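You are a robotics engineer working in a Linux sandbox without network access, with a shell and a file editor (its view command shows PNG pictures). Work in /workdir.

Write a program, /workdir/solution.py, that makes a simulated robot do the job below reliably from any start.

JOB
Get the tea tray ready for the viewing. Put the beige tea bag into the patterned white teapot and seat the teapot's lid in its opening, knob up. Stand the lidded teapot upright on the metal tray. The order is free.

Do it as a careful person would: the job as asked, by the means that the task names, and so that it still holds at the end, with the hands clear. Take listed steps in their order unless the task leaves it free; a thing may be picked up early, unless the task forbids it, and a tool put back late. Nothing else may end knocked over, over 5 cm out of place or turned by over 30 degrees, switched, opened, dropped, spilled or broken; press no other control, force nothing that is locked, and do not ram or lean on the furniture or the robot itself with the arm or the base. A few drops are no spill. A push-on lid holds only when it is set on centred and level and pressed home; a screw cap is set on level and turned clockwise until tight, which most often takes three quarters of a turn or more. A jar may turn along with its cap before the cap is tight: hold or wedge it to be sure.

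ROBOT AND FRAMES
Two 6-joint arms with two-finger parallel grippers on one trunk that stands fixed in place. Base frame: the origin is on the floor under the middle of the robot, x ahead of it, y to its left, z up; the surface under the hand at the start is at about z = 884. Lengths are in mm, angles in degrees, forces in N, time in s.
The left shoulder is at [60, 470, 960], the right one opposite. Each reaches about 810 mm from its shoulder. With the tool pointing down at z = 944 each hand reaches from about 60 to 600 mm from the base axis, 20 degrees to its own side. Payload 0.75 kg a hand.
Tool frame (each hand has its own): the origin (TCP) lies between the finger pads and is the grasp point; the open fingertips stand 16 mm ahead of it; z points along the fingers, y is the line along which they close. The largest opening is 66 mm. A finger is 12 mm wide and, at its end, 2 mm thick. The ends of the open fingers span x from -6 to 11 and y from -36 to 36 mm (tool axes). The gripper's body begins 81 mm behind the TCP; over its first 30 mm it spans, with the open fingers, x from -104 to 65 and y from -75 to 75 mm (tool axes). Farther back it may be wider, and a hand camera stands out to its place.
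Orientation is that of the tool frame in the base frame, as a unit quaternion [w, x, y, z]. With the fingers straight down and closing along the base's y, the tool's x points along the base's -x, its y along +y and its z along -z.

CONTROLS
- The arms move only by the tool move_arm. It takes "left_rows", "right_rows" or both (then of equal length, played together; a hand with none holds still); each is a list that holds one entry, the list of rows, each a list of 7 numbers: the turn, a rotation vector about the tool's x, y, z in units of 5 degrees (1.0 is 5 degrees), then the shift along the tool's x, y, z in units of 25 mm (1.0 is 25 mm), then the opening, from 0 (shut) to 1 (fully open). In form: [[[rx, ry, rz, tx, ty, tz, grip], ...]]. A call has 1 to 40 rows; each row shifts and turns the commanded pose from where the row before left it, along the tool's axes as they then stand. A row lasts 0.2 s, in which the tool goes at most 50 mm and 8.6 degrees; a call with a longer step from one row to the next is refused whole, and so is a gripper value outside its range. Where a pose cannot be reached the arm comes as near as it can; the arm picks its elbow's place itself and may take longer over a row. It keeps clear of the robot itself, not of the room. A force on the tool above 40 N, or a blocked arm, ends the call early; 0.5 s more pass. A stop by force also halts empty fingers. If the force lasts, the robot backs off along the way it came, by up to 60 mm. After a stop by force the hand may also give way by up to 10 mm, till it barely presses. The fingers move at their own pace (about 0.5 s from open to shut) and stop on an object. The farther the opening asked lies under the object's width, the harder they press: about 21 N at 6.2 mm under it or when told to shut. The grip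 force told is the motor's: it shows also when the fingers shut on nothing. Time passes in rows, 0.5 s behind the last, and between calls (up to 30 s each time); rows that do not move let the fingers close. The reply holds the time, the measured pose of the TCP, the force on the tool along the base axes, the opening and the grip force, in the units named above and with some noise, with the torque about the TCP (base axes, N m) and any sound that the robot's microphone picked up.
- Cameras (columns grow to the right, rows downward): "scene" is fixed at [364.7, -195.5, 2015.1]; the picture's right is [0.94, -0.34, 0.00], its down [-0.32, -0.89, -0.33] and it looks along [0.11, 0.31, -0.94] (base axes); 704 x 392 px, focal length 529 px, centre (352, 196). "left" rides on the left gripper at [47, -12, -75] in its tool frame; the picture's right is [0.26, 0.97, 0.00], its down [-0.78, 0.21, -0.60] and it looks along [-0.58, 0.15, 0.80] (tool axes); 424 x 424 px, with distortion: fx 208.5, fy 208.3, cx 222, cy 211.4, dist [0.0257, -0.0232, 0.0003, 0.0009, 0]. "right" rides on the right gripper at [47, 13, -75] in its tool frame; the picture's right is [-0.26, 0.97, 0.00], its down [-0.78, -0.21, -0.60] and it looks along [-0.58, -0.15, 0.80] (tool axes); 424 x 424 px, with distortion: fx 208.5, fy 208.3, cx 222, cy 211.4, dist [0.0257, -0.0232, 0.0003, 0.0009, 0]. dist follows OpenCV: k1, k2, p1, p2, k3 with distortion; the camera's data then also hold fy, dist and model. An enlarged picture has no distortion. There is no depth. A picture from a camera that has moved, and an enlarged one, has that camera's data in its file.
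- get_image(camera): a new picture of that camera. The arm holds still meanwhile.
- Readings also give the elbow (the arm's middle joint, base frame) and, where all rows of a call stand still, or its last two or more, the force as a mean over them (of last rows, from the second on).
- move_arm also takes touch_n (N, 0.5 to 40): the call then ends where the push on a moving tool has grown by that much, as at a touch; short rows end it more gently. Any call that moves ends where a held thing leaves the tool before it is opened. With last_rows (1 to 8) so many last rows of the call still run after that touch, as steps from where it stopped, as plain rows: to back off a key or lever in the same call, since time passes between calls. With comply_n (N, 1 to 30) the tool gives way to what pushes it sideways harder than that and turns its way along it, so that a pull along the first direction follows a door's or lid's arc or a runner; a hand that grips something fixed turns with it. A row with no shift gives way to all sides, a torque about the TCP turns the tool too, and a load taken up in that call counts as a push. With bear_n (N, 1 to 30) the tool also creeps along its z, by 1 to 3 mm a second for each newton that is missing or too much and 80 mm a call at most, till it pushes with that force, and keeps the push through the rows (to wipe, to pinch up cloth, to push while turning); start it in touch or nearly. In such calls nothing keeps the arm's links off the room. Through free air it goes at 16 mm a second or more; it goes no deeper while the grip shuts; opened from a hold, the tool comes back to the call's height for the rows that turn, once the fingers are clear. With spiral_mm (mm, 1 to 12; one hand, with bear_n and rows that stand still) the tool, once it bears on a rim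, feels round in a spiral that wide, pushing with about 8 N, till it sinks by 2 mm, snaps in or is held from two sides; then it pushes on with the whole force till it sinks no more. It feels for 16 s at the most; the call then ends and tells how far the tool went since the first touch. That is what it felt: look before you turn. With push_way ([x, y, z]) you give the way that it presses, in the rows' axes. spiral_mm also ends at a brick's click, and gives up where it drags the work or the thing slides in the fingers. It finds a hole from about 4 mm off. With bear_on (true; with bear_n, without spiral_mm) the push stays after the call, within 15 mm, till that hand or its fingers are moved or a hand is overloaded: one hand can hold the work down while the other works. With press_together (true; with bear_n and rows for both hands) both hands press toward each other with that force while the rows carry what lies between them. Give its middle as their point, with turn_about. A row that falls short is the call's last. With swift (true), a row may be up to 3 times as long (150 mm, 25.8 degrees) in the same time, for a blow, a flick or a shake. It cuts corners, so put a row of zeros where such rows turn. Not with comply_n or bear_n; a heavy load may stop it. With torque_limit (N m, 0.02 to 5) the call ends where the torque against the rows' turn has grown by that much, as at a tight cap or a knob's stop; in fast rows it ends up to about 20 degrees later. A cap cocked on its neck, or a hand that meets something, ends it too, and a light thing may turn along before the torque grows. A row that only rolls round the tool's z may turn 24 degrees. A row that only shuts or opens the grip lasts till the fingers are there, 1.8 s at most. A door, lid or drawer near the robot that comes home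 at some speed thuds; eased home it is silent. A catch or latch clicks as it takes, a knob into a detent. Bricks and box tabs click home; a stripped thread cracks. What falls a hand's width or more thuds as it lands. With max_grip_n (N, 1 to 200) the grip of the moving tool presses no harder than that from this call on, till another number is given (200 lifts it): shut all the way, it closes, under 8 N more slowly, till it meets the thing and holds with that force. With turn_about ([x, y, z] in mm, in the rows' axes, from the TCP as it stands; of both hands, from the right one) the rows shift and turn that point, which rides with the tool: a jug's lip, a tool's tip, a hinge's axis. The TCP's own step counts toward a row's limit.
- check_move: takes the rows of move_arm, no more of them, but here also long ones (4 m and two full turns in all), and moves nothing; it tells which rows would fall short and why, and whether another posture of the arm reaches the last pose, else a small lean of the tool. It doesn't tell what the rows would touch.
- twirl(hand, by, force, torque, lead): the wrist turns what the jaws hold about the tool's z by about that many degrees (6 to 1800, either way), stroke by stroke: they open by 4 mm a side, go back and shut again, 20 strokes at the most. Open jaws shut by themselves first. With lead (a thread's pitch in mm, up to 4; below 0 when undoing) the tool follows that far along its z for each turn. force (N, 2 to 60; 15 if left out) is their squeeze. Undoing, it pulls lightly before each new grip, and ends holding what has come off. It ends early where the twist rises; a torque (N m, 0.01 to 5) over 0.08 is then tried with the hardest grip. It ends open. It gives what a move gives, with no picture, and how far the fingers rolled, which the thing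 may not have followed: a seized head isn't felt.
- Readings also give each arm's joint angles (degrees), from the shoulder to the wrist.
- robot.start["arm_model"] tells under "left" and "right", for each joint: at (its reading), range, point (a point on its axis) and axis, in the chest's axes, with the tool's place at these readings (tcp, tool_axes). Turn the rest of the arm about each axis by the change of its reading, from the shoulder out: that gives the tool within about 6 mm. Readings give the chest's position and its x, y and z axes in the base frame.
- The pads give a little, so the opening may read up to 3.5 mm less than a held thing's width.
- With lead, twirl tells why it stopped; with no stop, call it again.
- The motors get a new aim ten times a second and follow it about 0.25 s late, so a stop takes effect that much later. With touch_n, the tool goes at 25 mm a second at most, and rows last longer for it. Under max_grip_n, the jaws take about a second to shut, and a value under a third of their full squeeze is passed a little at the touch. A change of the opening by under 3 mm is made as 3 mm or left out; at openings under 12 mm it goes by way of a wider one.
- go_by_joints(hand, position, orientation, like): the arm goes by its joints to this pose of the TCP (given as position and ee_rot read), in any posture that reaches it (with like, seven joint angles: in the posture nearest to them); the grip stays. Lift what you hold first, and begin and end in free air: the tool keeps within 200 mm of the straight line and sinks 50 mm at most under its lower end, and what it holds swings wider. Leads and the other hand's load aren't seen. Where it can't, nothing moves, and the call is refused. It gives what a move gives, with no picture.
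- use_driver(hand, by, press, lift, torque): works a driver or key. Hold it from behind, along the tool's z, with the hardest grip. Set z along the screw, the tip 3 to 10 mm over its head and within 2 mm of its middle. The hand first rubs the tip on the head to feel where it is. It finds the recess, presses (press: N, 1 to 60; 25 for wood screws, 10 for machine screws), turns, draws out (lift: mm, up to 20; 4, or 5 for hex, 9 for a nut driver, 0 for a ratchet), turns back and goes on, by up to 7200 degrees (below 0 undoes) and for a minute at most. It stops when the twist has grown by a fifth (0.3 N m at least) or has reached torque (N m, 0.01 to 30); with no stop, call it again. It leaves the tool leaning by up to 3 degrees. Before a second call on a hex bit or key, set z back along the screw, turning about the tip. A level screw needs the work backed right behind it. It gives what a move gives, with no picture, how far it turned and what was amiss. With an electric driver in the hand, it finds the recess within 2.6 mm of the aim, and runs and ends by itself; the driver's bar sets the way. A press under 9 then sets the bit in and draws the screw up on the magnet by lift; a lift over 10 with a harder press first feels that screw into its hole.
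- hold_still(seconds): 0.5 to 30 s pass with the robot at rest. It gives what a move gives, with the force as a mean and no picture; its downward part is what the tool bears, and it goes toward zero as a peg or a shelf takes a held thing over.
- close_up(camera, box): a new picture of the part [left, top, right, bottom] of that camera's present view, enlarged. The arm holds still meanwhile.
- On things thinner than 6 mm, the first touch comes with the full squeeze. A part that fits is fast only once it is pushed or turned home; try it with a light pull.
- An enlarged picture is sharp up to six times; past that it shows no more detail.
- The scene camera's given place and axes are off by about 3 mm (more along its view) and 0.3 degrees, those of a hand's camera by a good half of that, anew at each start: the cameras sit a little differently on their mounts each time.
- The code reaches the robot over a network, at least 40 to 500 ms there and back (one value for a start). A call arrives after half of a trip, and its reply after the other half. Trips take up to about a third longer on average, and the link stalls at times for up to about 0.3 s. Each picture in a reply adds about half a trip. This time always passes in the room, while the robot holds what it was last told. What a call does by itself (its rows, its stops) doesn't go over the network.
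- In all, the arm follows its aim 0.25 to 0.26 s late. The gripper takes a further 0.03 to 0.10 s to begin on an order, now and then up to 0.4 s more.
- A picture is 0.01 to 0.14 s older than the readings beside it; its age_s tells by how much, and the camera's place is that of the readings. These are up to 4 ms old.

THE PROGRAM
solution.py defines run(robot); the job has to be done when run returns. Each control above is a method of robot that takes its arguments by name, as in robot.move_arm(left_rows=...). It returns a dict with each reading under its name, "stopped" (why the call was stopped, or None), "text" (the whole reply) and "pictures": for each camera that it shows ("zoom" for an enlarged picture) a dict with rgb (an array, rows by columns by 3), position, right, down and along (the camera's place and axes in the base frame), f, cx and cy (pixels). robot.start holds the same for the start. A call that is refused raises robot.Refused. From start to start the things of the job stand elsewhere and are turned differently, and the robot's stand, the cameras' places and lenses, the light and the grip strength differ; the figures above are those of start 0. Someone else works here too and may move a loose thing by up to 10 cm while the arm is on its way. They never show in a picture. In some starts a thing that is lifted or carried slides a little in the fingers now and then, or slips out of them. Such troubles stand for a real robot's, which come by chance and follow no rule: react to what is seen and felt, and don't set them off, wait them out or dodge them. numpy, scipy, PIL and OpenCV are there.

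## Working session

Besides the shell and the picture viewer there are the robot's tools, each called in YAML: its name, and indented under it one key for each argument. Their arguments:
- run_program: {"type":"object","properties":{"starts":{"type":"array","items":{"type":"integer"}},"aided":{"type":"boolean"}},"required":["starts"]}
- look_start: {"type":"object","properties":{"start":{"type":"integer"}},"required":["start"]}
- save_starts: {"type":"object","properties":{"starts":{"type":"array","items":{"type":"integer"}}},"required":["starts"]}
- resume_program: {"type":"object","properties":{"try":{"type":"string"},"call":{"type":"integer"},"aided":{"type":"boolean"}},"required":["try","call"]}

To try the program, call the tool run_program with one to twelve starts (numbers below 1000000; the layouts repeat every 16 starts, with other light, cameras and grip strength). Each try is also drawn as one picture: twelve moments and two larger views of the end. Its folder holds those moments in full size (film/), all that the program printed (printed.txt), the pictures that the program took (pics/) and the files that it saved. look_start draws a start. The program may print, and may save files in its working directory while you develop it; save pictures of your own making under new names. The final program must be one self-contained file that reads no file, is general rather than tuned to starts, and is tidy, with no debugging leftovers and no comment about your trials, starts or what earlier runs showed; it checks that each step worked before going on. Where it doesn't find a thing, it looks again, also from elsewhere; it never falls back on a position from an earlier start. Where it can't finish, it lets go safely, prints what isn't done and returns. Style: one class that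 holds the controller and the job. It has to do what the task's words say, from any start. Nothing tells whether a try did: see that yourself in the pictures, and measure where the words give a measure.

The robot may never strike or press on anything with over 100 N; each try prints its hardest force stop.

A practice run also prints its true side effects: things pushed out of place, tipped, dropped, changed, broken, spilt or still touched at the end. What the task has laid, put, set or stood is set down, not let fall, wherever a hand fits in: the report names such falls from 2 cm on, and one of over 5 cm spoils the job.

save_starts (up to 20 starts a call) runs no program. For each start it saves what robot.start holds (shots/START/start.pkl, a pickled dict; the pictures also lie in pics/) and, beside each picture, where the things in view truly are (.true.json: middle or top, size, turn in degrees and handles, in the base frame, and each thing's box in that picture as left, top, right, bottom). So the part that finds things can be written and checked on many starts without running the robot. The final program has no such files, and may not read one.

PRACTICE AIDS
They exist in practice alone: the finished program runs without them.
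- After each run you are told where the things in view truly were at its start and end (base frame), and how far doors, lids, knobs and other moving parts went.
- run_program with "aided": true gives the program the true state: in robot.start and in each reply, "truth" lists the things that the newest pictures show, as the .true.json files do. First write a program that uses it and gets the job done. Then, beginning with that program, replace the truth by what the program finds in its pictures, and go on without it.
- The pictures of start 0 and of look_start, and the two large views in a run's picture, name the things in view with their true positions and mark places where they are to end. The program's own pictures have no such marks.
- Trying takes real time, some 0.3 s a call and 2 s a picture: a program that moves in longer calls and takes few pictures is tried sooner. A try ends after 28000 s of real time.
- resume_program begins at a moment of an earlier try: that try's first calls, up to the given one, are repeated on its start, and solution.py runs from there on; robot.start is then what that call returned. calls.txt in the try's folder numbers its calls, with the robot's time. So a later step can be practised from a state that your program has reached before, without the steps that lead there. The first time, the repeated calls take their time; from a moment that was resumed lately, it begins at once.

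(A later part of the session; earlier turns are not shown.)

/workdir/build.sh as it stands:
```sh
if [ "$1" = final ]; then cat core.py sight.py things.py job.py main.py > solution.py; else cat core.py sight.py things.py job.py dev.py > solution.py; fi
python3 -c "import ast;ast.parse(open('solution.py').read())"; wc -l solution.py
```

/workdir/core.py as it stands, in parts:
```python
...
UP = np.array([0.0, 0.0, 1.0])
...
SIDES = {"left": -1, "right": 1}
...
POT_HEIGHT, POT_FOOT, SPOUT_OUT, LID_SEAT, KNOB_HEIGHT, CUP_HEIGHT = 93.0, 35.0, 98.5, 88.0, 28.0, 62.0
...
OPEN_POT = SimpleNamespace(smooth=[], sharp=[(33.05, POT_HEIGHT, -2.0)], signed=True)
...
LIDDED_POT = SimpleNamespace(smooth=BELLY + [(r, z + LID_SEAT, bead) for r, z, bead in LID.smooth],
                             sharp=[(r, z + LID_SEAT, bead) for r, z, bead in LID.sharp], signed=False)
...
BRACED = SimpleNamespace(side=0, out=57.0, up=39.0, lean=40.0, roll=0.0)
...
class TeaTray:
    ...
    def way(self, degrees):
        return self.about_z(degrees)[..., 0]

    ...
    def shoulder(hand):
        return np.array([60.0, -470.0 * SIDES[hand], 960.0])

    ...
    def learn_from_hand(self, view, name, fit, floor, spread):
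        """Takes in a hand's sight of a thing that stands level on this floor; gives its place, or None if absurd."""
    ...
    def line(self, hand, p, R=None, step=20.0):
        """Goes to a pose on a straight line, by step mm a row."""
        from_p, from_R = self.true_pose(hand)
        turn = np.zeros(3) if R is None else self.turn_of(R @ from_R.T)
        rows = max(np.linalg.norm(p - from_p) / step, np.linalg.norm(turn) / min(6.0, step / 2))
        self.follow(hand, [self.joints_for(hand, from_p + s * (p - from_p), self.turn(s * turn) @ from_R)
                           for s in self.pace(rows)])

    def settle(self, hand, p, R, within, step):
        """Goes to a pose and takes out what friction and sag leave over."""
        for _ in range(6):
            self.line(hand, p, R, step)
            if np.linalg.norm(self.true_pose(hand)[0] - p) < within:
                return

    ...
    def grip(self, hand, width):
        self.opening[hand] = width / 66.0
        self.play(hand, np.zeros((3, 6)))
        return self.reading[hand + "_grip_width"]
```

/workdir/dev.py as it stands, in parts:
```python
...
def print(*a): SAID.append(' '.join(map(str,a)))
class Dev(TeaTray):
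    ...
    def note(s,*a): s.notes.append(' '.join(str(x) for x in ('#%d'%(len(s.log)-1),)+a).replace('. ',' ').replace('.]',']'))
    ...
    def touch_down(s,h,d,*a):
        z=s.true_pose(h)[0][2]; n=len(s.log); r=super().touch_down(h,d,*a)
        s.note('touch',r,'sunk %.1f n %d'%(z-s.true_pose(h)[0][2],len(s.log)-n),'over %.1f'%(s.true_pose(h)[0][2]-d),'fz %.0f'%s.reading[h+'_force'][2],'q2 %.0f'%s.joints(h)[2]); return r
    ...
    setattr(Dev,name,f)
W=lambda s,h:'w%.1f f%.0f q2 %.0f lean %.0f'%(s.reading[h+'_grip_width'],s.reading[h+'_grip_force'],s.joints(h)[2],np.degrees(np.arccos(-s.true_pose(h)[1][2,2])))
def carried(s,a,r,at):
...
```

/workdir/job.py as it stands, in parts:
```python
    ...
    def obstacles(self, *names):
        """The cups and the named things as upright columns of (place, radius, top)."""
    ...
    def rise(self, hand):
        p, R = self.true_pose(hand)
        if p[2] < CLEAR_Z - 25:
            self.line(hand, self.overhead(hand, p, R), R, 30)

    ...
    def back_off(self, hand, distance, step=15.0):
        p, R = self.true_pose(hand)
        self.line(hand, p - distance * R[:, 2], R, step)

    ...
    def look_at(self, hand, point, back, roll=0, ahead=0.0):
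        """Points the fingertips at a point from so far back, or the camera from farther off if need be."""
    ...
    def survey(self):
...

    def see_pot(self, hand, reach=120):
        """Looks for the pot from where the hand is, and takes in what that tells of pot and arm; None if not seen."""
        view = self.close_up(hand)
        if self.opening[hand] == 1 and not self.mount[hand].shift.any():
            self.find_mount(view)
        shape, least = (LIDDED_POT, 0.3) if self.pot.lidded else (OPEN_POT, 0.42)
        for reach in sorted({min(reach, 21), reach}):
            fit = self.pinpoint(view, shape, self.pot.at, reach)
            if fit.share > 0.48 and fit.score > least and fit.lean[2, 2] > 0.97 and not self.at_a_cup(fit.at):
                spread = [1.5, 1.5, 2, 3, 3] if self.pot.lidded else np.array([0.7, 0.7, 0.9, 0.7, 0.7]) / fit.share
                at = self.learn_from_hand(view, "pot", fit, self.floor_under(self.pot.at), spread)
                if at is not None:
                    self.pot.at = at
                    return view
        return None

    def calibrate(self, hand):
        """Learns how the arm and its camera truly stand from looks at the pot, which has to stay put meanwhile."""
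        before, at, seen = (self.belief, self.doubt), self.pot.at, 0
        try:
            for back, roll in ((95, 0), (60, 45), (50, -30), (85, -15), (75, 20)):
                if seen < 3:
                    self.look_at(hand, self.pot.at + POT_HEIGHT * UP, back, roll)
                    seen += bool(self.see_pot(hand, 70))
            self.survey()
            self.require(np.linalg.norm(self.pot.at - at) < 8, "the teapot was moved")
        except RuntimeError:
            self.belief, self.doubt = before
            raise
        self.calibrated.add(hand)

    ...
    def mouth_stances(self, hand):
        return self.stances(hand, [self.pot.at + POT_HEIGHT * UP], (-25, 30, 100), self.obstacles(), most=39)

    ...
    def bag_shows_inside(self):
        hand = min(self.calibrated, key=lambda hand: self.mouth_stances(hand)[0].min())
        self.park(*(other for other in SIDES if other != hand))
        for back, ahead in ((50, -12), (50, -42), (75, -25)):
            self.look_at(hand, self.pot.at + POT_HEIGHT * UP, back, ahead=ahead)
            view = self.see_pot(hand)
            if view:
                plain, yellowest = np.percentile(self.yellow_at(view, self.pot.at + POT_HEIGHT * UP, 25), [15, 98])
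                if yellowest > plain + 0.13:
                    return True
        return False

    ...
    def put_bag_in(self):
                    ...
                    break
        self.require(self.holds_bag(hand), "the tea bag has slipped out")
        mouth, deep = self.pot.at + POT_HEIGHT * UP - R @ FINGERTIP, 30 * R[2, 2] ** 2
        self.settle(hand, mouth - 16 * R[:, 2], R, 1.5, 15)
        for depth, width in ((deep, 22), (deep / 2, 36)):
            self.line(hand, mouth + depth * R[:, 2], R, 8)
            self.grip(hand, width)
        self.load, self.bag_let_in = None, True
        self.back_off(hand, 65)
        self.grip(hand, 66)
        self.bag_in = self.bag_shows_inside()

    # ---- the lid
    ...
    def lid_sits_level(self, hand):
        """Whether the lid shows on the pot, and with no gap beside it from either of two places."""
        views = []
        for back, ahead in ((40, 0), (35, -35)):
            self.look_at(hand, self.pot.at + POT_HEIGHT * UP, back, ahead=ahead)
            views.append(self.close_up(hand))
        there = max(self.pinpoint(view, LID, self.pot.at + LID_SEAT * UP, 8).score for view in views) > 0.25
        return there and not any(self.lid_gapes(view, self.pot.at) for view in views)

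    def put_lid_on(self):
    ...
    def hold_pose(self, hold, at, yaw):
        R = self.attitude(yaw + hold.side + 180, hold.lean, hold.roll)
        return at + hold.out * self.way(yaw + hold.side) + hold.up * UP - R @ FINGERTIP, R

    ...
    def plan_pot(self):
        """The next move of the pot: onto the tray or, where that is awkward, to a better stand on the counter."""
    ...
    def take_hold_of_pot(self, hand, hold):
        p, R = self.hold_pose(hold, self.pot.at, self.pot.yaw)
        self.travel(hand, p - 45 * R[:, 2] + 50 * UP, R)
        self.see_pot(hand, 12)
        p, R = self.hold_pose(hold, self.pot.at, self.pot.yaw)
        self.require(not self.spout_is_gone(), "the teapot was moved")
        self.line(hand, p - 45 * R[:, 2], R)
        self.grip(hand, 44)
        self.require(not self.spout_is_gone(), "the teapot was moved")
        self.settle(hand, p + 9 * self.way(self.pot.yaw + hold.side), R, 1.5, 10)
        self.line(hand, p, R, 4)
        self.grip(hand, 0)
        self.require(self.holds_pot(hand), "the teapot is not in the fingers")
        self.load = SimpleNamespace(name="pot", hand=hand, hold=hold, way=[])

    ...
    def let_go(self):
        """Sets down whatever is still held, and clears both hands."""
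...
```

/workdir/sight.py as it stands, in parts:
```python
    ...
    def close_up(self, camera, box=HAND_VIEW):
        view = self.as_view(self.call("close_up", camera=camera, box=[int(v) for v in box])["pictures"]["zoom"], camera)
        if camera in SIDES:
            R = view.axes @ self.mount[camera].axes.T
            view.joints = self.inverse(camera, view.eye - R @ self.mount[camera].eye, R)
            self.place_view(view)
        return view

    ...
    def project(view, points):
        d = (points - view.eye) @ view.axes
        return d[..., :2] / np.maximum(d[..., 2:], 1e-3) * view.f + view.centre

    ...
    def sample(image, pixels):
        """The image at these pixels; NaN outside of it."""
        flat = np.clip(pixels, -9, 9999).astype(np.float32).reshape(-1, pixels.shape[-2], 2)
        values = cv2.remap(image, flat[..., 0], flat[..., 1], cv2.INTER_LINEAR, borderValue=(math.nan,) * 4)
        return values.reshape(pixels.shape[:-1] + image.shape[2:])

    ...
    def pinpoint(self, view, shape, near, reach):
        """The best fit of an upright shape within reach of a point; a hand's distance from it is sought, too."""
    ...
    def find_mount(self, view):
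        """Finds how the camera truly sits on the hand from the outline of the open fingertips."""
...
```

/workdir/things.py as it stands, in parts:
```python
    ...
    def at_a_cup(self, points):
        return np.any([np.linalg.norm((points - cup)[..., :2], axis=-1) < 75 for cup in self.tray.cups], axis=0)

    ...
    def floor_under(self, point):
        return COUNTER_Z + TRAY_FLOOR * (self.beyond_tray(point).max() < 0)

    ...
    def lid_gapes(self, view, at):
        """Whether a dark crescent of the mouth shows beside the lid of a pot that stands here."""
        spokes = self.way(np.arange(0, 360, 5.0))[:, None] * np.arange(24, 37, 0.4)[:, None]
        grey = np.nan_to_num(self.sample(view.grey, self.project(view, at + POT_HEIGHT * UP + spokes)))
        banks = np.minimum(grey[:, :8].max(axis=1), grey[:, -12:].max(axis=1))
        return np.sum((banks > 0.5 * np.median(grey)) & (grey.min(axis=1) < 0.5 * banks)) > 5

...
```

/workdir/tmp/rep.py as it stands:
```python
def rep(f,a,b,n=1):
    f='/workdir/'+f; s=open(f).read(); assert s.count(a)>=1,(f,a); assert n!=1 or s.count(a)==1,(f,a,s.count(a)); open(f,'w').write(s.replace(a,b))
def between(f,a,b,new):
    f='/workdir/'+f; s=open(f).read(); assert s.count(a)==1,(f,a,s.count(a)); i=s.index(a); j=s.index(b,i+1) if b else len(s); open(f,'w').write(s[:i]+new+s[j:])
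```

```bash
cd /workdir/tmp && python3 - <<'E'
from rep import *
rep('things.py','''        grey = np.nan_to_num(self.sample(view.grey, self.project(view, at + POT_HEIGHT * UP + spokes)))
        banks = np.minimum(grey[:, :8].max(axis=1), grey[:, -12:].max(axis=1))
        return np.sum((banks > 0.5 * np.median(grey)) & (grey.min(axis=1) < 0.5 * banks)) > 5''','''        grey = self.sample(view.grey, self.project(view, at + POT_HEIGHT * UP + spokes))
        banks = np.minimum(grey[:, :8].max(axis=1), grey[:, -12:].max(axis=1))
        return np.sum((banks > 0.5 * np.median(np.nan_to_num(grey))) & (grey.min(axis=1) < 0.5 * banks)) > 5''')
rep('job.py','''        for back, ahead in ((40, 0), (35, -35)):
            self.look_at(hand, self.pot.at + POT_HEIGHT * UP, back, ahead=ahead)
            views.append(self.close_up(hand))
''','''        for ahead in (0, -30):
            self.look_at(hand, self.pot.at + (LID_SEAT + KNOB_HEIGHT) * UP, 32, ahead=ahead)
            views.append(self.view(hand, self.pot.at + POT_HEIGHT * UP, 85))
''')
between('job.py','''    def see_pot(''','''    def calibrate(''','''    def see_pot(self, hand, *reaches):
        """Looks for the pot from where the hand is, and takes in what that tells of pot and arm; None if not seen."""
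        view = self.close_up(hand)
        if self.opening[hand] == 1 and not self.mount[hand].shift.any():
            self.find_mount(view)
        shape, least = (LIDDED_POT, 0.3) if self.pot.lidded else (OPEN_POT, 0.42 if self.load else 0.7)
        for tries, reach in enumerate(reaches):
            fit = self.pinpoint(view, shape, self.pot.at, reach)
            if fit.share > 0.48 and fit.score > least + 0.1 * tries and not self.at_a_cup(fit.at):
                spread = [2, 2, 2, 3, 3] if self.pot.lidded else np.array([0.7, 0.7, 0.9, 0.7, 0.7]) / fit.share
                at = self.learn_from_hand(view, "pot", fit, self.floor_under(self.pot.at), spread)
                if at is not None:
                    self.pot.at = at
                    return view
        return None

''')
rep('job.py','self.see_pot(hand, 70)','self.see_pot(hand, 45)')
rep('job.py','self.see_pot(hand, 12)','self.see_pot(hand, 21)')
rep('job.py','self.see_pot(hand)','self.see_pot(hand, 21, 110)',0)
rep('job.py','(-25, 30, 100), self.obstacles(), most=39)','(-25, 30, 100), self.obstacles(), most=36)')
rep('job.py','''        self.back_off(hand, 65)
        self.grip(hand, 66)
''','''        self.back_off(hand, 65)
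        self.rise(hand)
        self.grip(hand, 66)
''')
E
cd .. && cat > exp2.py <<'E'
class Exp(Dev):
    def work(s):
        s.bag_in=True
        s.let_go(); s.survey()
        for h in SIDES:
            if np.linalg.norm(s.pot.at-s.shoulder(h))<760: 
                try: s.calibrate(h)
                except RuntimeError: s.calibrate(h)
        for _ in range(3):
            try:
                if not s.lid_seated: s.put_lid_on()
            except RuntimeError as e: print('Trouble',e)
            s.let_go(); s.survey()
        h=s.plan_pot().hand
        for out,up in [(57,39),(63,39),(51,39),(69,39),(45,39),(54,33),(54,45),(54,51),(51,28)]:
            hold=SimpleNamespace(**{**vars(BRACED),'out':out,'up':up})
            try:
                s.let_go(); s.survey(); c0=np.array(s.T['teapot']['centre']); s.take_hold_of_pot(h,hold); w0=s.reading[h+'_grip_width']
                s.stack.append('shut'); s.close_up(h,[0,0,424,424]); s.stack.pop(); c1=np.array(s.T['teapot']['centre']); t0=s.T['teapot']['tilt']
                p,R=s.hold_pose(hold,s.pot.at,s.pot.yaw); s.settle(h,p+36*UP,R,3,8); w1=s.reading[h+'_grip_width']
                s.stack.append('up'); s.close_up(h,[0,0,424,424]); s.stack.pop()
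                s.note('EXP',out,up,'w',w0,w1,'pushed %.0f t%d'%((c0-c1)@s.way(s.pot.yaw),t0),'tilt',s.T['teapot']['tilt'],'rose',s.T['teapot']['centre'][2]-932)
                s.line(h,p+14*UP,R,5); s.touch_down(h,p[2]); s.grip(h,36); s.load=None; s.back_off(h,60,12); s.grip(h,66)
            except RuntimeError as e: print('Trouble',e)
        print('End')
Dev=Exp
E
cat core.py sight.py things.py job.py dev.py exp2.py > solution.py
```

```text
(no output)
```

run_program:
  starts: [12,5,1,15]
  aided: true

```text
start 12: the program ran to its end; ended at 639 s after 490 calls; force stops 1, the hardest at 40 N; side effects: none; picture: runs/019_start12/film.png
truly, at the start (base frame, mm): tea bag middle [400.0, -70.0, 890.0]; teapot middle [346.0, 139.0, 932.0], turned -146.0 degrees; teapot lid middle [341.0, 441.0, 901.0], turned -13.0 degrees; tea tray top [648.0, 58.0, 889.0], turned -109.0 degrees; teacup middle [614.0, 210.0, 920.0], turned -108.0 degrees; teacup middle [555.0, 45.0, 920.0], turned -109.0 degrees
truly, at the end (base frame, mm): tea bag middle [400.0, -70.0, 890.0]; teapot middle [418.0, 183.0, 932.0], turned -151.0 degrees; teapot lid middle [416.0, 182.0, 988.0], turned -61.0 degrees; tea tray top [648.0, 58.0, 889.0], turned -109.0 degrees; teacup middle [555.0, 45.0, 920.0], turned -109.0 degrees; teacup middle [614.0, 210.0, 920.0], turned -108.0 degrees; tea tray middle [648.0, 58.0, 893.0], turned -109.0 degrees; top island drawer middle [486.0, 400.0, 743.0], slid to 0.0 (shut 0.0, open 424.0)
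truly, parts that move: top island drawer slides from 0 (shut) to 424 (open) mm: 0 at the start, 0 to 0 on the way, 0 at the end
End 0 troubles

start 5: the program ran to its end; ended at 722 s after 519 calls; force stops 0; side effects: none; picture: runs/019_start5/film.png
truly, at the start (base frame, mm): tea bag middle [400.0, -120.0, 890.0]; teapot middle [368.0, 64.0, 932.0], turned 50.0 degrees; teapot lid middle [453.0, 276.0, 901.0], turned 111.0 degrees; tea tray top [659.0, 178.0, 889.0], turned 98.0 degrees
truly, at the end (base frame, mm): tea bag middle [400.0, -120.0, 890.0]; teapot middle [338.0, 27.0, 932.0], turned 36.0 degrees; teapot lid middle [339.0, 30.0, 988.0], turned 83.0 degrees; tea tray top [659.0, 178.0, 889.0], turned 98.0 degrees; tea tray middle [659.0, 178.0, 893.0], turned 98.0 degrees; teacup middle [756.0, 57.0, 920.0], turned 98.0 degrees; top island drawer middle [486.0, 350.0, 743.0], slid to 0.0 (shut 0.0, open 424.0); teacup middle [737.0, 231.0, 920.0], turned 98.0 degrees
truly, parts that move: top island drawer slides from 0 (shut) to 424 (open) mm: 0 at the start, 0 to 0 on the way, 0 at the end; middle island drawer slides from 0 (shut) to 424 (open) mm: 0 at the start, 0 to 0 on the way, 0 at the end
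End 0 troubles

start 1: the program ran to its end; ended at 680 s after 512 calls; force stops 0; side effects: none; picture: runs/019_start1/film.png
truly, at the start (base frame, mm): tea bag middle [400.0, -220.0, 890.0]; teapot middle [381.0, 41.0, 932.0], turned -79.0 degrees; teapot lid middle [439.0, 389.0, 901.0], turned 100.0 degrees; tea tray top [652.0, 83.0, 889.0], turned 79.0 degrees
truly, at the end (base frame, mm): tea bag middle [400.0, -220.0, 890.0]; teapot middle [391.0, 142.0, 932.0], turned -83.0 degrees; teapot lid middle [392.0, 142.0, 988.0], turned 52.0 degrees; tea tray top [652.0, 83.0, 889.0], turned 79.0 degrees; tea tray middle [652.0, 83.0, 893.0], turned 79.0 degrees; top island drawer middle [486.0, 250.0, 743.0], slid to 0.0 (shut 0.0, open 424.0); teacup middle [705.0, -63.0, 920.0], turned 79.0 degrees; teacup middle [744.0, 107.0, 920.0], turned 78.0 degrees
truly, parts that move: top island drawer slides from 0 (shut) to 424 (open) mm: 0 at the start, 0 to 0 on the way, 0 at the end
End 0 troubles

start 15: the program ran to its end; ended at 563 s after 440 calls; force stops 0; side effects: none; picture: runs/019_start15/film.png
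truly, at the start (base frame, mm): tea bag middle [350.0, -20.0, 890.0]; teapot middle [284.0, 145.0, 932.0], turned 127.0 degrees; teapot lid middle [328.0, 357.0, 901.0], turned -105.0 degrees; tea tray top [567.0, 111.0, 889.0], turned -87.0 degrees; teacup middle [481.0, 240.0, 920.0], turned -87.0 degrees; teacup middle [484.0, 66.0, 920.0], turned -88.0 degrees; top island drawer middle [436.0, 450.0, 743.0], slid to 0.0 (shut 0.0, open 424.0); tea tray middle [567.0, 111.0, 893.0], turned -87.0 degrees
truly, at the end (base frame, mm): tea bag middle [350.0, -20.0, 890.0]; teapot middle [351.0, 65.0, 932.0], turned 126.0 degrees; teapot lid middle [350.0, 66.0, 988.0], turned -144.0 degrees; tea tray top [567.0, 111.0, 889.0], turned -87.0 degrees; teacup middle [484.0, 66.0, 920.0], turned -88.0 degrees; teacup middle [481.0, 240.0, 920.0], turned -87.0 degrees; tea tray middle [567.0, 111.0, 893.0], turned -87.0 degrees; top island drawer middle [436.0, 450.0, 743.0], slid to 0.0 (shut 0.0, open 424.0)
truly, parts that move: top island drawer slides from 0 (shut) to 424 (open) mm: 0 at the start, 0 to 0 on the way, 0 at the end; middle island drawer slides from 0 (shut) to 424 (open) mm: 0 at the start, 0 to 0 on the way, 0 at the end; dishwasher program dial turns from 0 (shut) to 240 (open) degrees: 0 at the start, 0 to 0 on the way, 0 at the end
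End 0 troubles
```

```bash
cd /workdir; ls; ls runs | tail -20; grep EXP runs/019_*/notes.txt; cat exp2.py
```

```text
build.sh
core.py
dev.py
exp.py
exp1.py
exp2.py
job.py
main.py
old
pics
runs
shots
sight.py
solution.py
start0
things.py
tmp
016_start2
016_start6
016_start8
016_start9
017_start14
017_start3
017_start5
017_start8
018_start10
018_start11
018_start12
018_start13
018_start15
018_start2
018_start6
018_start8
019_start1
019_start12
019_start15
019_start5
runs/019_start1/notes.txt:#95 EXP 57 39 w 6.2 6.2 pushed 5 t0 tilt 1 rose 37.0
runs/019_start1/notes.txt:#143 EXP 63 39 w 6.5 6.5 pushed 2 t0 tilt 1 rose 35.0
runs/019_start1/notes.txt:#189 EXP 51 39 w 6.5 6.5 pushed 10 t0 tilt 1 rose 37.0
runs/019_start1/notes.txt:#236 EXP 69 39 w 7.5 7.5 pushed 0 t0 tilt 13 rose 15.0
runs/019_start1/notes.txt:#293 EXP 45 39 w 9.0 9.0 pushed 21 t0 tilt 4 rose 18.0
runs/019_start1/notes.txt:#342 EXP 54 33 w 7.8 7.5 pushed 9 t0 tilt 4 rose 21.0
runs/019_start1/notes.txt:#389 EXP 54 45 w 7.2 7.2 pushed 8 t0 tilt 0 rose 38.0
runs/019_start1/notes.txt:#440 EXP 54 51 w 8.5 8.5 pushed 11 t0 tilt 0 rose 38.0
runs/019_start1/notes.txt:#486 EXP 51 28 w 14.0 14.0 pushed 7 t0 tilt 23 rose 10.0
runs/019_start12/notes.txt:#94 EXP 57 39 w 6.6 6.6 pushed 6 t0 tilt 1 rose 34.0
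runs/019_start12/notes.txt:#141 EXP 63 39 w 6.4 6.4 pushed 1 t0 tilt 0 rose 36.0
runs/019_start12/notes.txt:#192 EXP 51 39 w 7.4 7.2 pushed 11 t0 tilt 1 rose 31.0
runs/019_start12/notes.txt:#236 EXP 69 39 w 7.4 7.4 pushed 1 t0 tilt 7 rose 22.0
runs/019_start12/notes.txt:#287 EXP 45 39 w 9.0 10.6 pushed 17 t0 tilt 9 rose 5.0
runs/019_start12/notes.txt:#330 EXP 54 33 w 5.8 6.7 pushed 8 t1 tilt 2 rose 29.0
runs/019_start12/notes.txt:#377 EXP 54 45 w 7.0 7.0 pushed 6 t0 tilt 1 rose 52.0
runs/019_start12/notes.txt:#420 EXP 54 51 w 9.1 9.1 pushed 8 t0 tilt 2 rose 19.0
runs/019_start12/notes.txt:#467 EXP 51 28 w 7.0 7.0 pushed 12 t0 tilt 1 rose 1.0
runs/019_start15/notes.txt:#94 EXP 57 39 w 6.4 6.4 pushed 4 t0 tilt 0 rose 35.0
runs/019_start15/notes.txt:#133 EXP 63 39 w 6.4 6.4 pushed 1 t0 tilt 2 rose 37.0
runs/019_start15/notes.txt:#171 EXP 51 39 w 6.1 6.1 pushed 8 t0 tilt 1 rose 39.0
runs/019_start15/notes.txt:#211 EXP 69 39 w 8.0 8.0 pushed 0 t0 tilt 15 rose 12.0
runs/019_start15/notes.txt:#258 EXP 45 39 w 6.4 6.4 pushed 17 t0 tilt 0 rose 35.0
runs/019_start15/notes.txt:#299 EXP 54 33 w 5.8 5.8 pushed 5 t1 tilt 1 rose 37.0
runs/019_start15/notes.txt:#339 EXP 54 45 w 7.0 7.0 pushed 7 t0 tilt 1 rose 35.0
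runs/019_start15/notes.txt:#379 EXP 54 51 w 8.3 8.3 pushed 9 t1 tilt 2 rose 35.0
runs/019_start15/notes.txt:#420 EXP 51 28 w 15.0 15.0 pushed 6 t1 tilt 26 rose 10.0
runs/019_start5/notes.txt:#97 EXP 57 39 w 6.1 6.1 pushed 0 t0 tilt 0 rose 39.0
runs/019_start5/notes.txt:#146 EXP 63 39 w 13.3 10.2 pushed 0 t0 tilt 25 rose 10.0
runs/019_start5/notes.txt:#204 EXP 51 39 w 6.1 6.1 pushed 6 t0 tilt 0 rose 38.0
runs/019_start5/notes.txt:#250 EXP 69 39 w 7.1 7.1 pushed -1 t1 tilt 12 rose 18.0
runs/019_start5/notes.txt:#301 EXP 45 39 w 6.5 6.5 pushed 14 t1 tilt 1 rose 34.0
runs/019_start5/notes.txt:#350 EXP 54 33 w 13.3 13.6 pushed 4 t0 tilt 26 rose 10.0
runs/019_start5/notes.txt:#398 EXP 54 45 w 7.5 7.5 pushed 5 t0 tilt 1 rose 34.0
runs/019_start5/notes.txt:#441 EXP 54 51 w 9.2 9.2 pushed 5 t0 tilt 0 rose 34.0
runs/019_start5/notes.txt:#489 EXP 51 28 w 13.9 13.6 pushed 6 t0 tilt 24 rose 10.0
class Exp(Dev):
    def work(s):
        s.bag_in=True
        s.let_go(); s.survey()
        for h in SIDES:
            if np.linalg.norm(s.pot.at-s.shoulder(h))<760: 
                try: s.calibrate(h)
                except RuntimeError: s.calibrate(h)
        for _ in range(3):
            try:
                if not s.lid_seated: s.put_lid_on()
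            except RuntimeError as e: print('Trouble',e)
            s.let_go(); s.survey()
        h=s.plan_pot().hand
        for out,up in [(57,39),(63,39),(51,39),(69,39),(45,39),(54,33),(54,45),(54,51),(51,28)]:
            hold=SimpleNamespace(**{**vars(BRACED),'out':out,'up':up})
            try:
                s.let_go(); s.survey(); c0=np.array(s.T['teapot']['centre']); s.take_hold_of_pot(h,hold); w0=s.reading[h+'_grip_width']
                s.stack.append('shut'); s.close_up(h,[0,0,424,424]); s.stack.pop(); c1=np.array(s.T['teapot']['centre']); t0=s.T['teapot']['tilt']
                p,R=s.hold_pose(hold,s.pot.at,s.pot.yaw); s.settle(h,p+36*UP,R,3,8); w1=s.reading[h+'_grip_width']
                s.stack.append('up'); s.close_up(h,[0,0,424,424]); s.stack.pop()
                s.note('EXP',out,up,'w',w0,w1,'pushed %.0f t%d'%((c0-c1)@s.way(s.pot.yaw),t0),'tilt',s.T['teapot']['tilt'],'rose',s.T['teapot']['centre'][2]-932)
                s.line(h,p+14*UP,R,5); s.touch_down(h,p[2]); s.grip(h,36); s.load=None; s.back_off(h,60,12); s.grip(h,66)
            except RuntimeError as e: print('Trouble',e)
        print('End')
Dev=Exp
```

```bash
cd /workdir; cat core.py
```

```text
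import math
from types import SimpleNamespace

import cv2
import numpy as np
from scipy.ndimage import gaussian_filter1d, grey_erosion, maximum_filter1d
from scipy.optimize import least_squares
from scipy.spatial.transform import Rotation

# Lengths are in mm and angles in degrees; heights of things count from the surface they stand on.
COUNTER_Z = 885.0
CLEAR_Z = COUNTER_Z + 200
UP = np.array([0.0, 0.0, 1.0])
WORK_MIDDLE = np.array([480.0, 110.0, COUNTER_Z])
NEVER = 1e6

SIDES = {"left": -1, "right": 1}
UPPER_ARM, FOREARM, HAND, ELBOW_CRANK = 305.94, 300.0, 200.0, 11.31
JOINT_LOW = np.array([-170, -98, 26, -165, 12, -168])
JOINT_HIGH = np.array([170, 66, 165, 165, 122, 168])
JOINT_SLACK = np.array([0.18, 0.65, 0.45, 0.12, 0.2, 0.15])
# An arm's errors: six joint offsets, two tilts of the tool, three shifts of the shoulder and the sag.
ARM_ERROR_SPREAD = np.array([2, 1.5, 1.5, 4, 2, 3.5, 0.5, 0.5, 6, 6, 3, 0.5])
FINGERTIP, PAD = np.array([3.5, 0.0, 15.5]), np.array([3.5, 0.0, 9.0])
HAND_BODY = np.array([[x, side * y, z] for side in (-1, 1) for x, y, z in
                      ((65, 0, -75), (65, 35, -75), (30, 75, -81), (-30, 75, -81), (-65, 25, -81), (-104, 25, -81),
                       (65, 35, -115), (35, 35, -160), (35, 35, -200))])
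HAND_VIEW = [60, 10, 384, 334]

# Turned shapes, as rings of (radius, height, bead); smooth rings show only on the skyline.
POT_HEIGHT, POT_FOOT, SPOUT_OUT, LID_SEAT, KNOB_HEIGHT, CUP_HEIGHT = 93.0, 35.0, 98.5, 88.0, 28.0, 62.0
BELLY = [(radius - 3, 6.0 + 8 * i, 3.0) for i, radius in
         enumerate((42.3, 46.7, 50.6, 54.3, 55.6, 56.2, 55.9, 54.5, 52.2, 49.9, 42.5))]
POT_BODY = SimpleNamespace(smooth=BELLY, sharp=[], signed=False)
OPEN_POT = SimpleNamespace(smooth=[], sharp=[(33.05, POT_HEIGHT, -2.0)], signed=True)
LID = SimpleNamespace(smooth=[(24, 13, 1), (12, 17.5, 1)], sharp=[(34.1, 8.1, 0.2), (4.25, 29.6, 3)], signed=False)
LIDDED_POT = SimpleNamespace(smooth=BELLY + [(r, z + LID_SEAT, bead) for r, z, bead in LID.smooth],
                             sharp=[(r, z + LID_SEAT, bead) for r, z, bead in LID.sharp], signed=False)
CUP = SimpleNamespace(smooth=[], sharp=[(41.5, 60.5, -1.5), (41.5, 60.5, 1.5)], signed=False)
TRAY_SIZE, TRAY_FLAT = np.array([174.0, 114.0]), np.array([165.0, 105.0])
TRAY_CORNER, TRAY_FLOOR, TRAY_RIM = 35.0, 4.0, 16.0

# Ways to hold the pot: side (0 handle, 180 spout), the fingertips' place from its axis and foot, lean and roll.
# Only fingers that are braced on the belly can lift it; the pinches slide it round on the counter.
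BRACED = SimpleNamespace(side=0, out=57.0, up=39.0, lean=40.0, roll=0.0)
PINCHES = [SimpleNamespace(side=side, out=out, up=up, lean=lean, roll=roll) for side, out, up, lean, roll in
           ((0, 88, 52, 0, 0), (0, 88, 52, 0, 180), (180, 81, 60, 35, 0))]
LOW_LIFT, HIGH_LIFT = 46.0, 98.0
# The standing pot as upright columns: place along the handle's way, radius, top.
POT_COLUMNS = ((0, 56, 82), (0, 38, 97), (75, 22, 78), (-68, 16, 60), (-92, 13, 98))
# The pot and the hand on its handle as columns: place along and across the handle's way, radius, underside.
HELD_COLUMNS = np.array([[0, 0, 47, 0], [0, 0, 56, 16], [-72, 0, 15, 25], [-92, 0, 11, 55], [62, 0, 8, 11],
                         [88, 0, 11, 28], [70, 16, 11, 32], [70, -16, 11, 32], [95, 16, 16, 52], [95, -16, 16, 52],
                         [150, 0, 30, 55]])


class TeaTray:
    def __init__(self, robot):
        self.robot = robot
        self.reading = dict(robot.start)
        self.opening = {hand: 1.0 for hand in SIDES}
        self.slack = {hand: np.zeros(6) for hand in SIDES}
        self.mount = {}
        for hand in SIDES:
            p, R = self.read_pose(hand)
            view = self.as_view(robot.start["pictures"][hand], hand)
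            self.mount[hand] = SimpleNamespace(eye=R.T @ (view.eye - p), axes=R.T @ view.axes, shift=np.zeros(3))
        n = len(ARM_ERROR_SPREAD)
        self.slot = {"left": slice(0, n), "right": slice(n, 2 * n), "pot": slice(-4, -2), "lid": slice(-2, None)}
        self.belief = np.zeros(2 * n + 4)
        self.doubt = np.diag(np.r_[ARM_ERROR_SPREAD, ARM_ERROR_SPREAD, [1000.0] * 4] ** 2)
        self.calibrated = set()
        self.tray = self.pot = self.lid = self.bag = self.load = None
        self.ground, self.mistaken = [], []
        self.bag_let_in = self.bag_in = self.lid_seated = False

    @staticmethod
    def require(condition, trouble):
        if not condition:
            raise RuntimeError(trouble)

    # ---- geometry

    @staticmethod
    def about(degrees, i, j):
        """Rotations that turn axis i toward axis j, for one angle or an array of them."""
        angle = np.radians(degrees)
        R = np.zeros(np.shape(angle) + (3, 3))
        R[..., i, i] = R[..., j, j] = np.cos(angle)
        R[..., j, i], R[..., i, j], R[..., 3 - i - j, 3 - i - j] = np.sin(angle), -np.sin(angle), 1
        return R

    def about_z(self, degrees):
        return self.about(degrees, 0, 1)

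    def about_y(self, degrees):
        return self.about(degrees, 2, 0)

    @staticmethod
    def turn(vector):
        return cv2.Rodrigues(np.radians(np.array(vector, float)))[0]

    @staticmethod
    def turn_of(R):
        return Rotation.from_matrix(R).as_rotvec(degrees=True)

    @staticmethod
    def heading(vector):
        return np.degrees(np.arctan2(vector[..., 1], vector[..., 0]))

    @staticmethod
    def unit(vectors):
        return vectors / (np.linalg.norm(vectors, axis=-1, keepdims=True) + 1e-12)

    def way(self, degrees):
        return self.about_z(degrees)[..., 0]

    def attitude(self, heading, lean=0.0, roll=0.0):
        """Fingers down, then leant toward the heading, then rolled about their own axis."""
        return self.about_z(heading) @ self.about_y(180 - lean) @ self.about_z(roll)

    @staticmethod
    def shoulder(hand):
        return np.array([60.0, -470.0 * SIDES[hand], 960.0])

    def forward(self, hand, q):
        side = SIDES[hand]
        base = self.about_z(side * q[0])
        forearm = base @ self.about_y(q[1] + q[2])
        R = forearm @ self.about_z(side * q[3]) @ self.about_y(q[4]) @ self.about_z(side * q[5])
        elbow = UPPER_ARM * (base @ self.about_y(q[1] + ELBOW_CRANK))[:, 2]
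        return self.shoulder(hand) + elbow + FOREARM * forearm[:, 2] + HAND * R[:, 2], R

    def inverse(self, hand, p, R):
        side = SIDES[hand]
        wrist = p - HAND * R[..., 2] - self.shoulder(hand)
        span = np.clip(np.linalg.norm(wrist, axis=-1), 20.0, UPPER_ARM + FOREARM - 0.01)
        pitch = np.arctan2(np.linalg.norm(wrist[..., :2], axis=-1), wrist[..., 2])
        upper = np.degrees(pitch - np.arccos((UPPER_ARM**2 + span**2 - FOREARM**2) / (2 * UPPER_ARM * span)))
        lower = np.degrees(pitch + np.arccos((FOREARM**2 + span**2 - UPPER_ARM**2) / (2 * FOREARM * span)))
        yaw = self.heading(wrist)
        M = (self.about_z(yaw) @ self.about_y(lower)).swapaxes(-1, -2) @ R
        return np.stack([side * yaw, upper - ELBOW_CRANK, lower - upper + ELBOW_CRANK, side * self.heading(M[..., 2]),
                         np.degrees(np.arccos(np.clip(M[..., 2, 2], -1, 1))),
                         side * self.heading(M[..., 2, :] * [-1, 1, 0])], axis=-1)

    # ---- where the hands truly are

    def read_pose(self, hand):
        quaternion = np.roll(self.reading[hand + "_ee_rot"], -1)
        return np.array(self.reading[hand + "_position"], float), Rotation.from_quat(quaternion).as_matrix()

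    def joints(self, hand):
        return self.inverse(hand, *self.read_pose(hand))

    def true_pose(self, hand, q=None, belief=None):
        """The tool's pose with the arm's estimated joint offsets, sag and mounting errors."""
        q = self.joints(hand) if q is None else q
        error = (self.belief if belief is None else belief)[self.slot[hand]]
        bent = q + error[:6]
        bent[1] += error[11] * (math.sin(math.radians(q[1] + ELBOW_CRANK)) + 0.4 * math.sin(math.radians(q[1] + q[2])))
        p, R = self.forward(hand, bent)
        return p + error[8:11], R @ self.turn([error[6], error[7], 0])

    def joints_for(self, hand, p, R):
        """The joint readings at which the tool truly has this pose."""
        read_p, read_R = p, R
        for _ in range(4):
            q = self.inverse(hand, read_p, read_R)
            true_p, true_R = self.true_pose(hand, q)
            at_p, at_R = self.forward(hand, q)
            read_p, read_R = at_p + p - true_p, R @ true_R.T @ at_R
        return self.inverse(hand, read_p, read_R)

    @staticmethod
    def leeway(q):
        return np.min(np.minimum(q - JOINT_LOW, JOINT_HIGH - q), axis=-1)

    def forgetting(self, name):
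        """The doubt as it would be with nothing known of a thing's place."""
        slot, doubt = self.slot[name], self.doubt.copy()
        doubt[slot, :] = doubt[:, slot] = 0
        doubt[slot, slot] = np.eye(2) * 1000.0**2
        return doubt

    def learn(self, name, misfit, spread, may_move=False):
        """One Kalman step that drives misfit(belief) to zero, unless that is past belief; tells which it was."""
        miss = misfit(self.belief)
        slope = np.array([misfit(self.belief + step) - miss for step in 0.01 * np.eye(len(self.belief))]).T / 0.01
        doubt, noise = self.doubt, np.diag(np.square(spread))
        if may_move and miss[:2] @ np.linalg.solve((slope @ doubt @ slope.T + noise)[:2, :2], miss[:2]) > 16:
            doubt = self.forgetting(name)
        expected = slope @ doubt @ slope.T + noise
        self.surprise = miss @ np.linalg.solve(expected, miss)
        if self.surprise > 30:
            return False
        gain = doubt @ slope.T @ np.linalg.inv(expected)
        self.belief, self.doubt = self.belief - gain @ miss, doubt - gain @ expected @ gain.T
        return True

    def learn_from_scene(self, name, point, spread):
        self.doubt = self.forgetting(name)
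        self.learn(name, lambda belief: point[:2] - belief[self.slot[name]], [spread, spread])

    def learn_from_hand(self, view, name, fit, floor, spread):
        """Takes in a hand's sight of a thing that stands level on this floor; gives its place, or None if absurd."""
        p, R = view.pose
        top, normal, height = R.T @ (fit.top - p), R.T @ fit.lean[:, 2], np.linalg.norm(fit.top - fit.at)
        far = max(np.linalg.norm(top - self.mount[view.camera].eye) / 180, 1) ** 2

        def misfit(belief):
            p, R = self.true_pose(view.camera, view.joints, belief)
            return np.r_[p + R @ top - np.r_[belief[self.slot[name]], floor + height], np.degrees((R @ normal)[:2])]

        if not self.learn(name, misfit, far * np.array(spread), view.camera in self.calibrated):
            return None
        self.place_view(view)
        return view.pose[0] + view.pose[1] @ top - height * UP

    # ---- motion

    def call(self, control, **arguments):
        reply = getattr(self.robot, control)(**arguments)
        self.reading.update(reply)
        return reply

    def play(self, hand, rows):
        rows = [[*(float(v) for v in row), self.opening[hand]] for row in rows]
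        for i in range(0, len(rows), 40):
            stopped = self.call("move_arm", **{hand + "_rows": [rows[i:i + 40]]})["stopped"]
            if stopped:
                self.slack[hand] = np.zeros(6)
                return stopped
        return None

    def rows_for(self, hand, path):
        """Rows that run through joint readings, leading each joint by the slack that its friction takes up."""
        last = self.joints(hand)
        p, R = self.forward(hand, last + self.slack[hand])
        rows = []
        for q in path:
            self.slack[hand] = np.clip(self.slack[hand] + 8 * (q - last), -JOINT_SLACK, JOINT_SLACK)
            last = q
            next_p, next_R = self.forward(hand, q + self.slack[hand])
            turn = self.turn_of(R.T @ next_R)
            parts = math.ceil(max(np.linalg.norm(turn) / 8.4, np.linalg.norm(next_p - p) / 48, 1e-6))
            for _ in range(parts):
                rows.append(np.r_[turn / 5, R.T @ (next_p - p) / 25] / parts)
                R = R @ self.turn(turn / parts)
            p = next_p
        return rows

    def follow(self, hand, path):
        """Follows a path; friction in a stretched arm can trip the force stop, so there it goes on after one."""
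        for _ in range(5):
            stopped = self.play(hand, self.rows_for(hand, path))
            if not stopped or "force" not in stopped or self.joints(hand)[2] > 60:
                break
            path = path[np.abs(np.array(path) - self.joints(hand)).max(axis=1).argmin():]
        self.require(not stopped, f"the {hand} arm was stopped: {stopped}")

    @staticmethod
    def pace(rows):
        """Fractions of a way, eased at both ends."""
        s = np.linspace(0, 1, math.ceil(1.3 * rows + 1e-6) + 1)[1:]
        return s - 0.3 * np.sin(2 * np.pi * s) / (2 * np.pi)

    def swing(self, hand, p, R):
        """Goes to a pose by the joints, without dipping on the way; for free air only."""
        start, end = self.joints(hand), self.joints_for(hand, p, R)
        floor = min(self.forward(hand, q)[0][2] for q in (start, end)) - 10
        path = []
        for s in self.pace(max(np.max(np.abs(end - start) / [5, 5, 6, 7, 7, 7.5]), 1)):
            q = start + s * (end - start)
            while self.forward(hand, q)[0][2] < floor:
                q[1] -= 0.5
            path.append(q)
        self.follow(hand, path)

    def line(self, hand, p, R=None, step=20.0):
        """Goes to a pose on a straight line, by step mm a row."""
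        from_p, from_R = self.true_pose(hand)
        turn = np.zeros(3) if R is None else self.turn_of(R @ from_R.T)
        rows = max(np.linalg.norm(p - from_p) / step, np.linalg.norm(turn) / min(6.0, step / 2))
        self.follow(hand, [self.joints_for(hand, from_p + s * (p - from_p), self.turn(s * turn) @ from_R)
                           for s in self.pace(rows)])

    def settle(self, hand, p, R, within, step):
        """Goes to a pose and takes out what friction and sag leave over."""
        for _ in range(6):
            self.line(hand, p, R, step)
            if np.linalg.norm(self.true_pose(hand)[0] - p) < within:
                return

    def touch_down(self, hand, level, beyond=22.0):
        """Sinks in small steps until something bears the tool, as is expected at that level; tells whether it did."""
        p, R = self.true_pose(hand)
        step, lags, z = np.r_[0, 0, 0, -2.0 / 25 * R[2]], [0.0], p[2]
        while z > level - beyond:
            stopped = self.play(hand, [step])
            z = self.true_pose(hand)[0][2]
            if stopped:
                return True
            lags.append(2.0 * len(lags) - (p[2] - z))
            if lags[-1] > 26 or (z < level + 5 and lags[-1] - min(lags[-7:]) > 8.5):
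                self.play(hand, [-2 * step])
                return True
        return False

    def grip(self, hand, width):
        self.opening[hand] = width / 66.0
        self.play(hand, np.zeros((3, 6)))
        return self.reading[hand + "_grip_width"]
```

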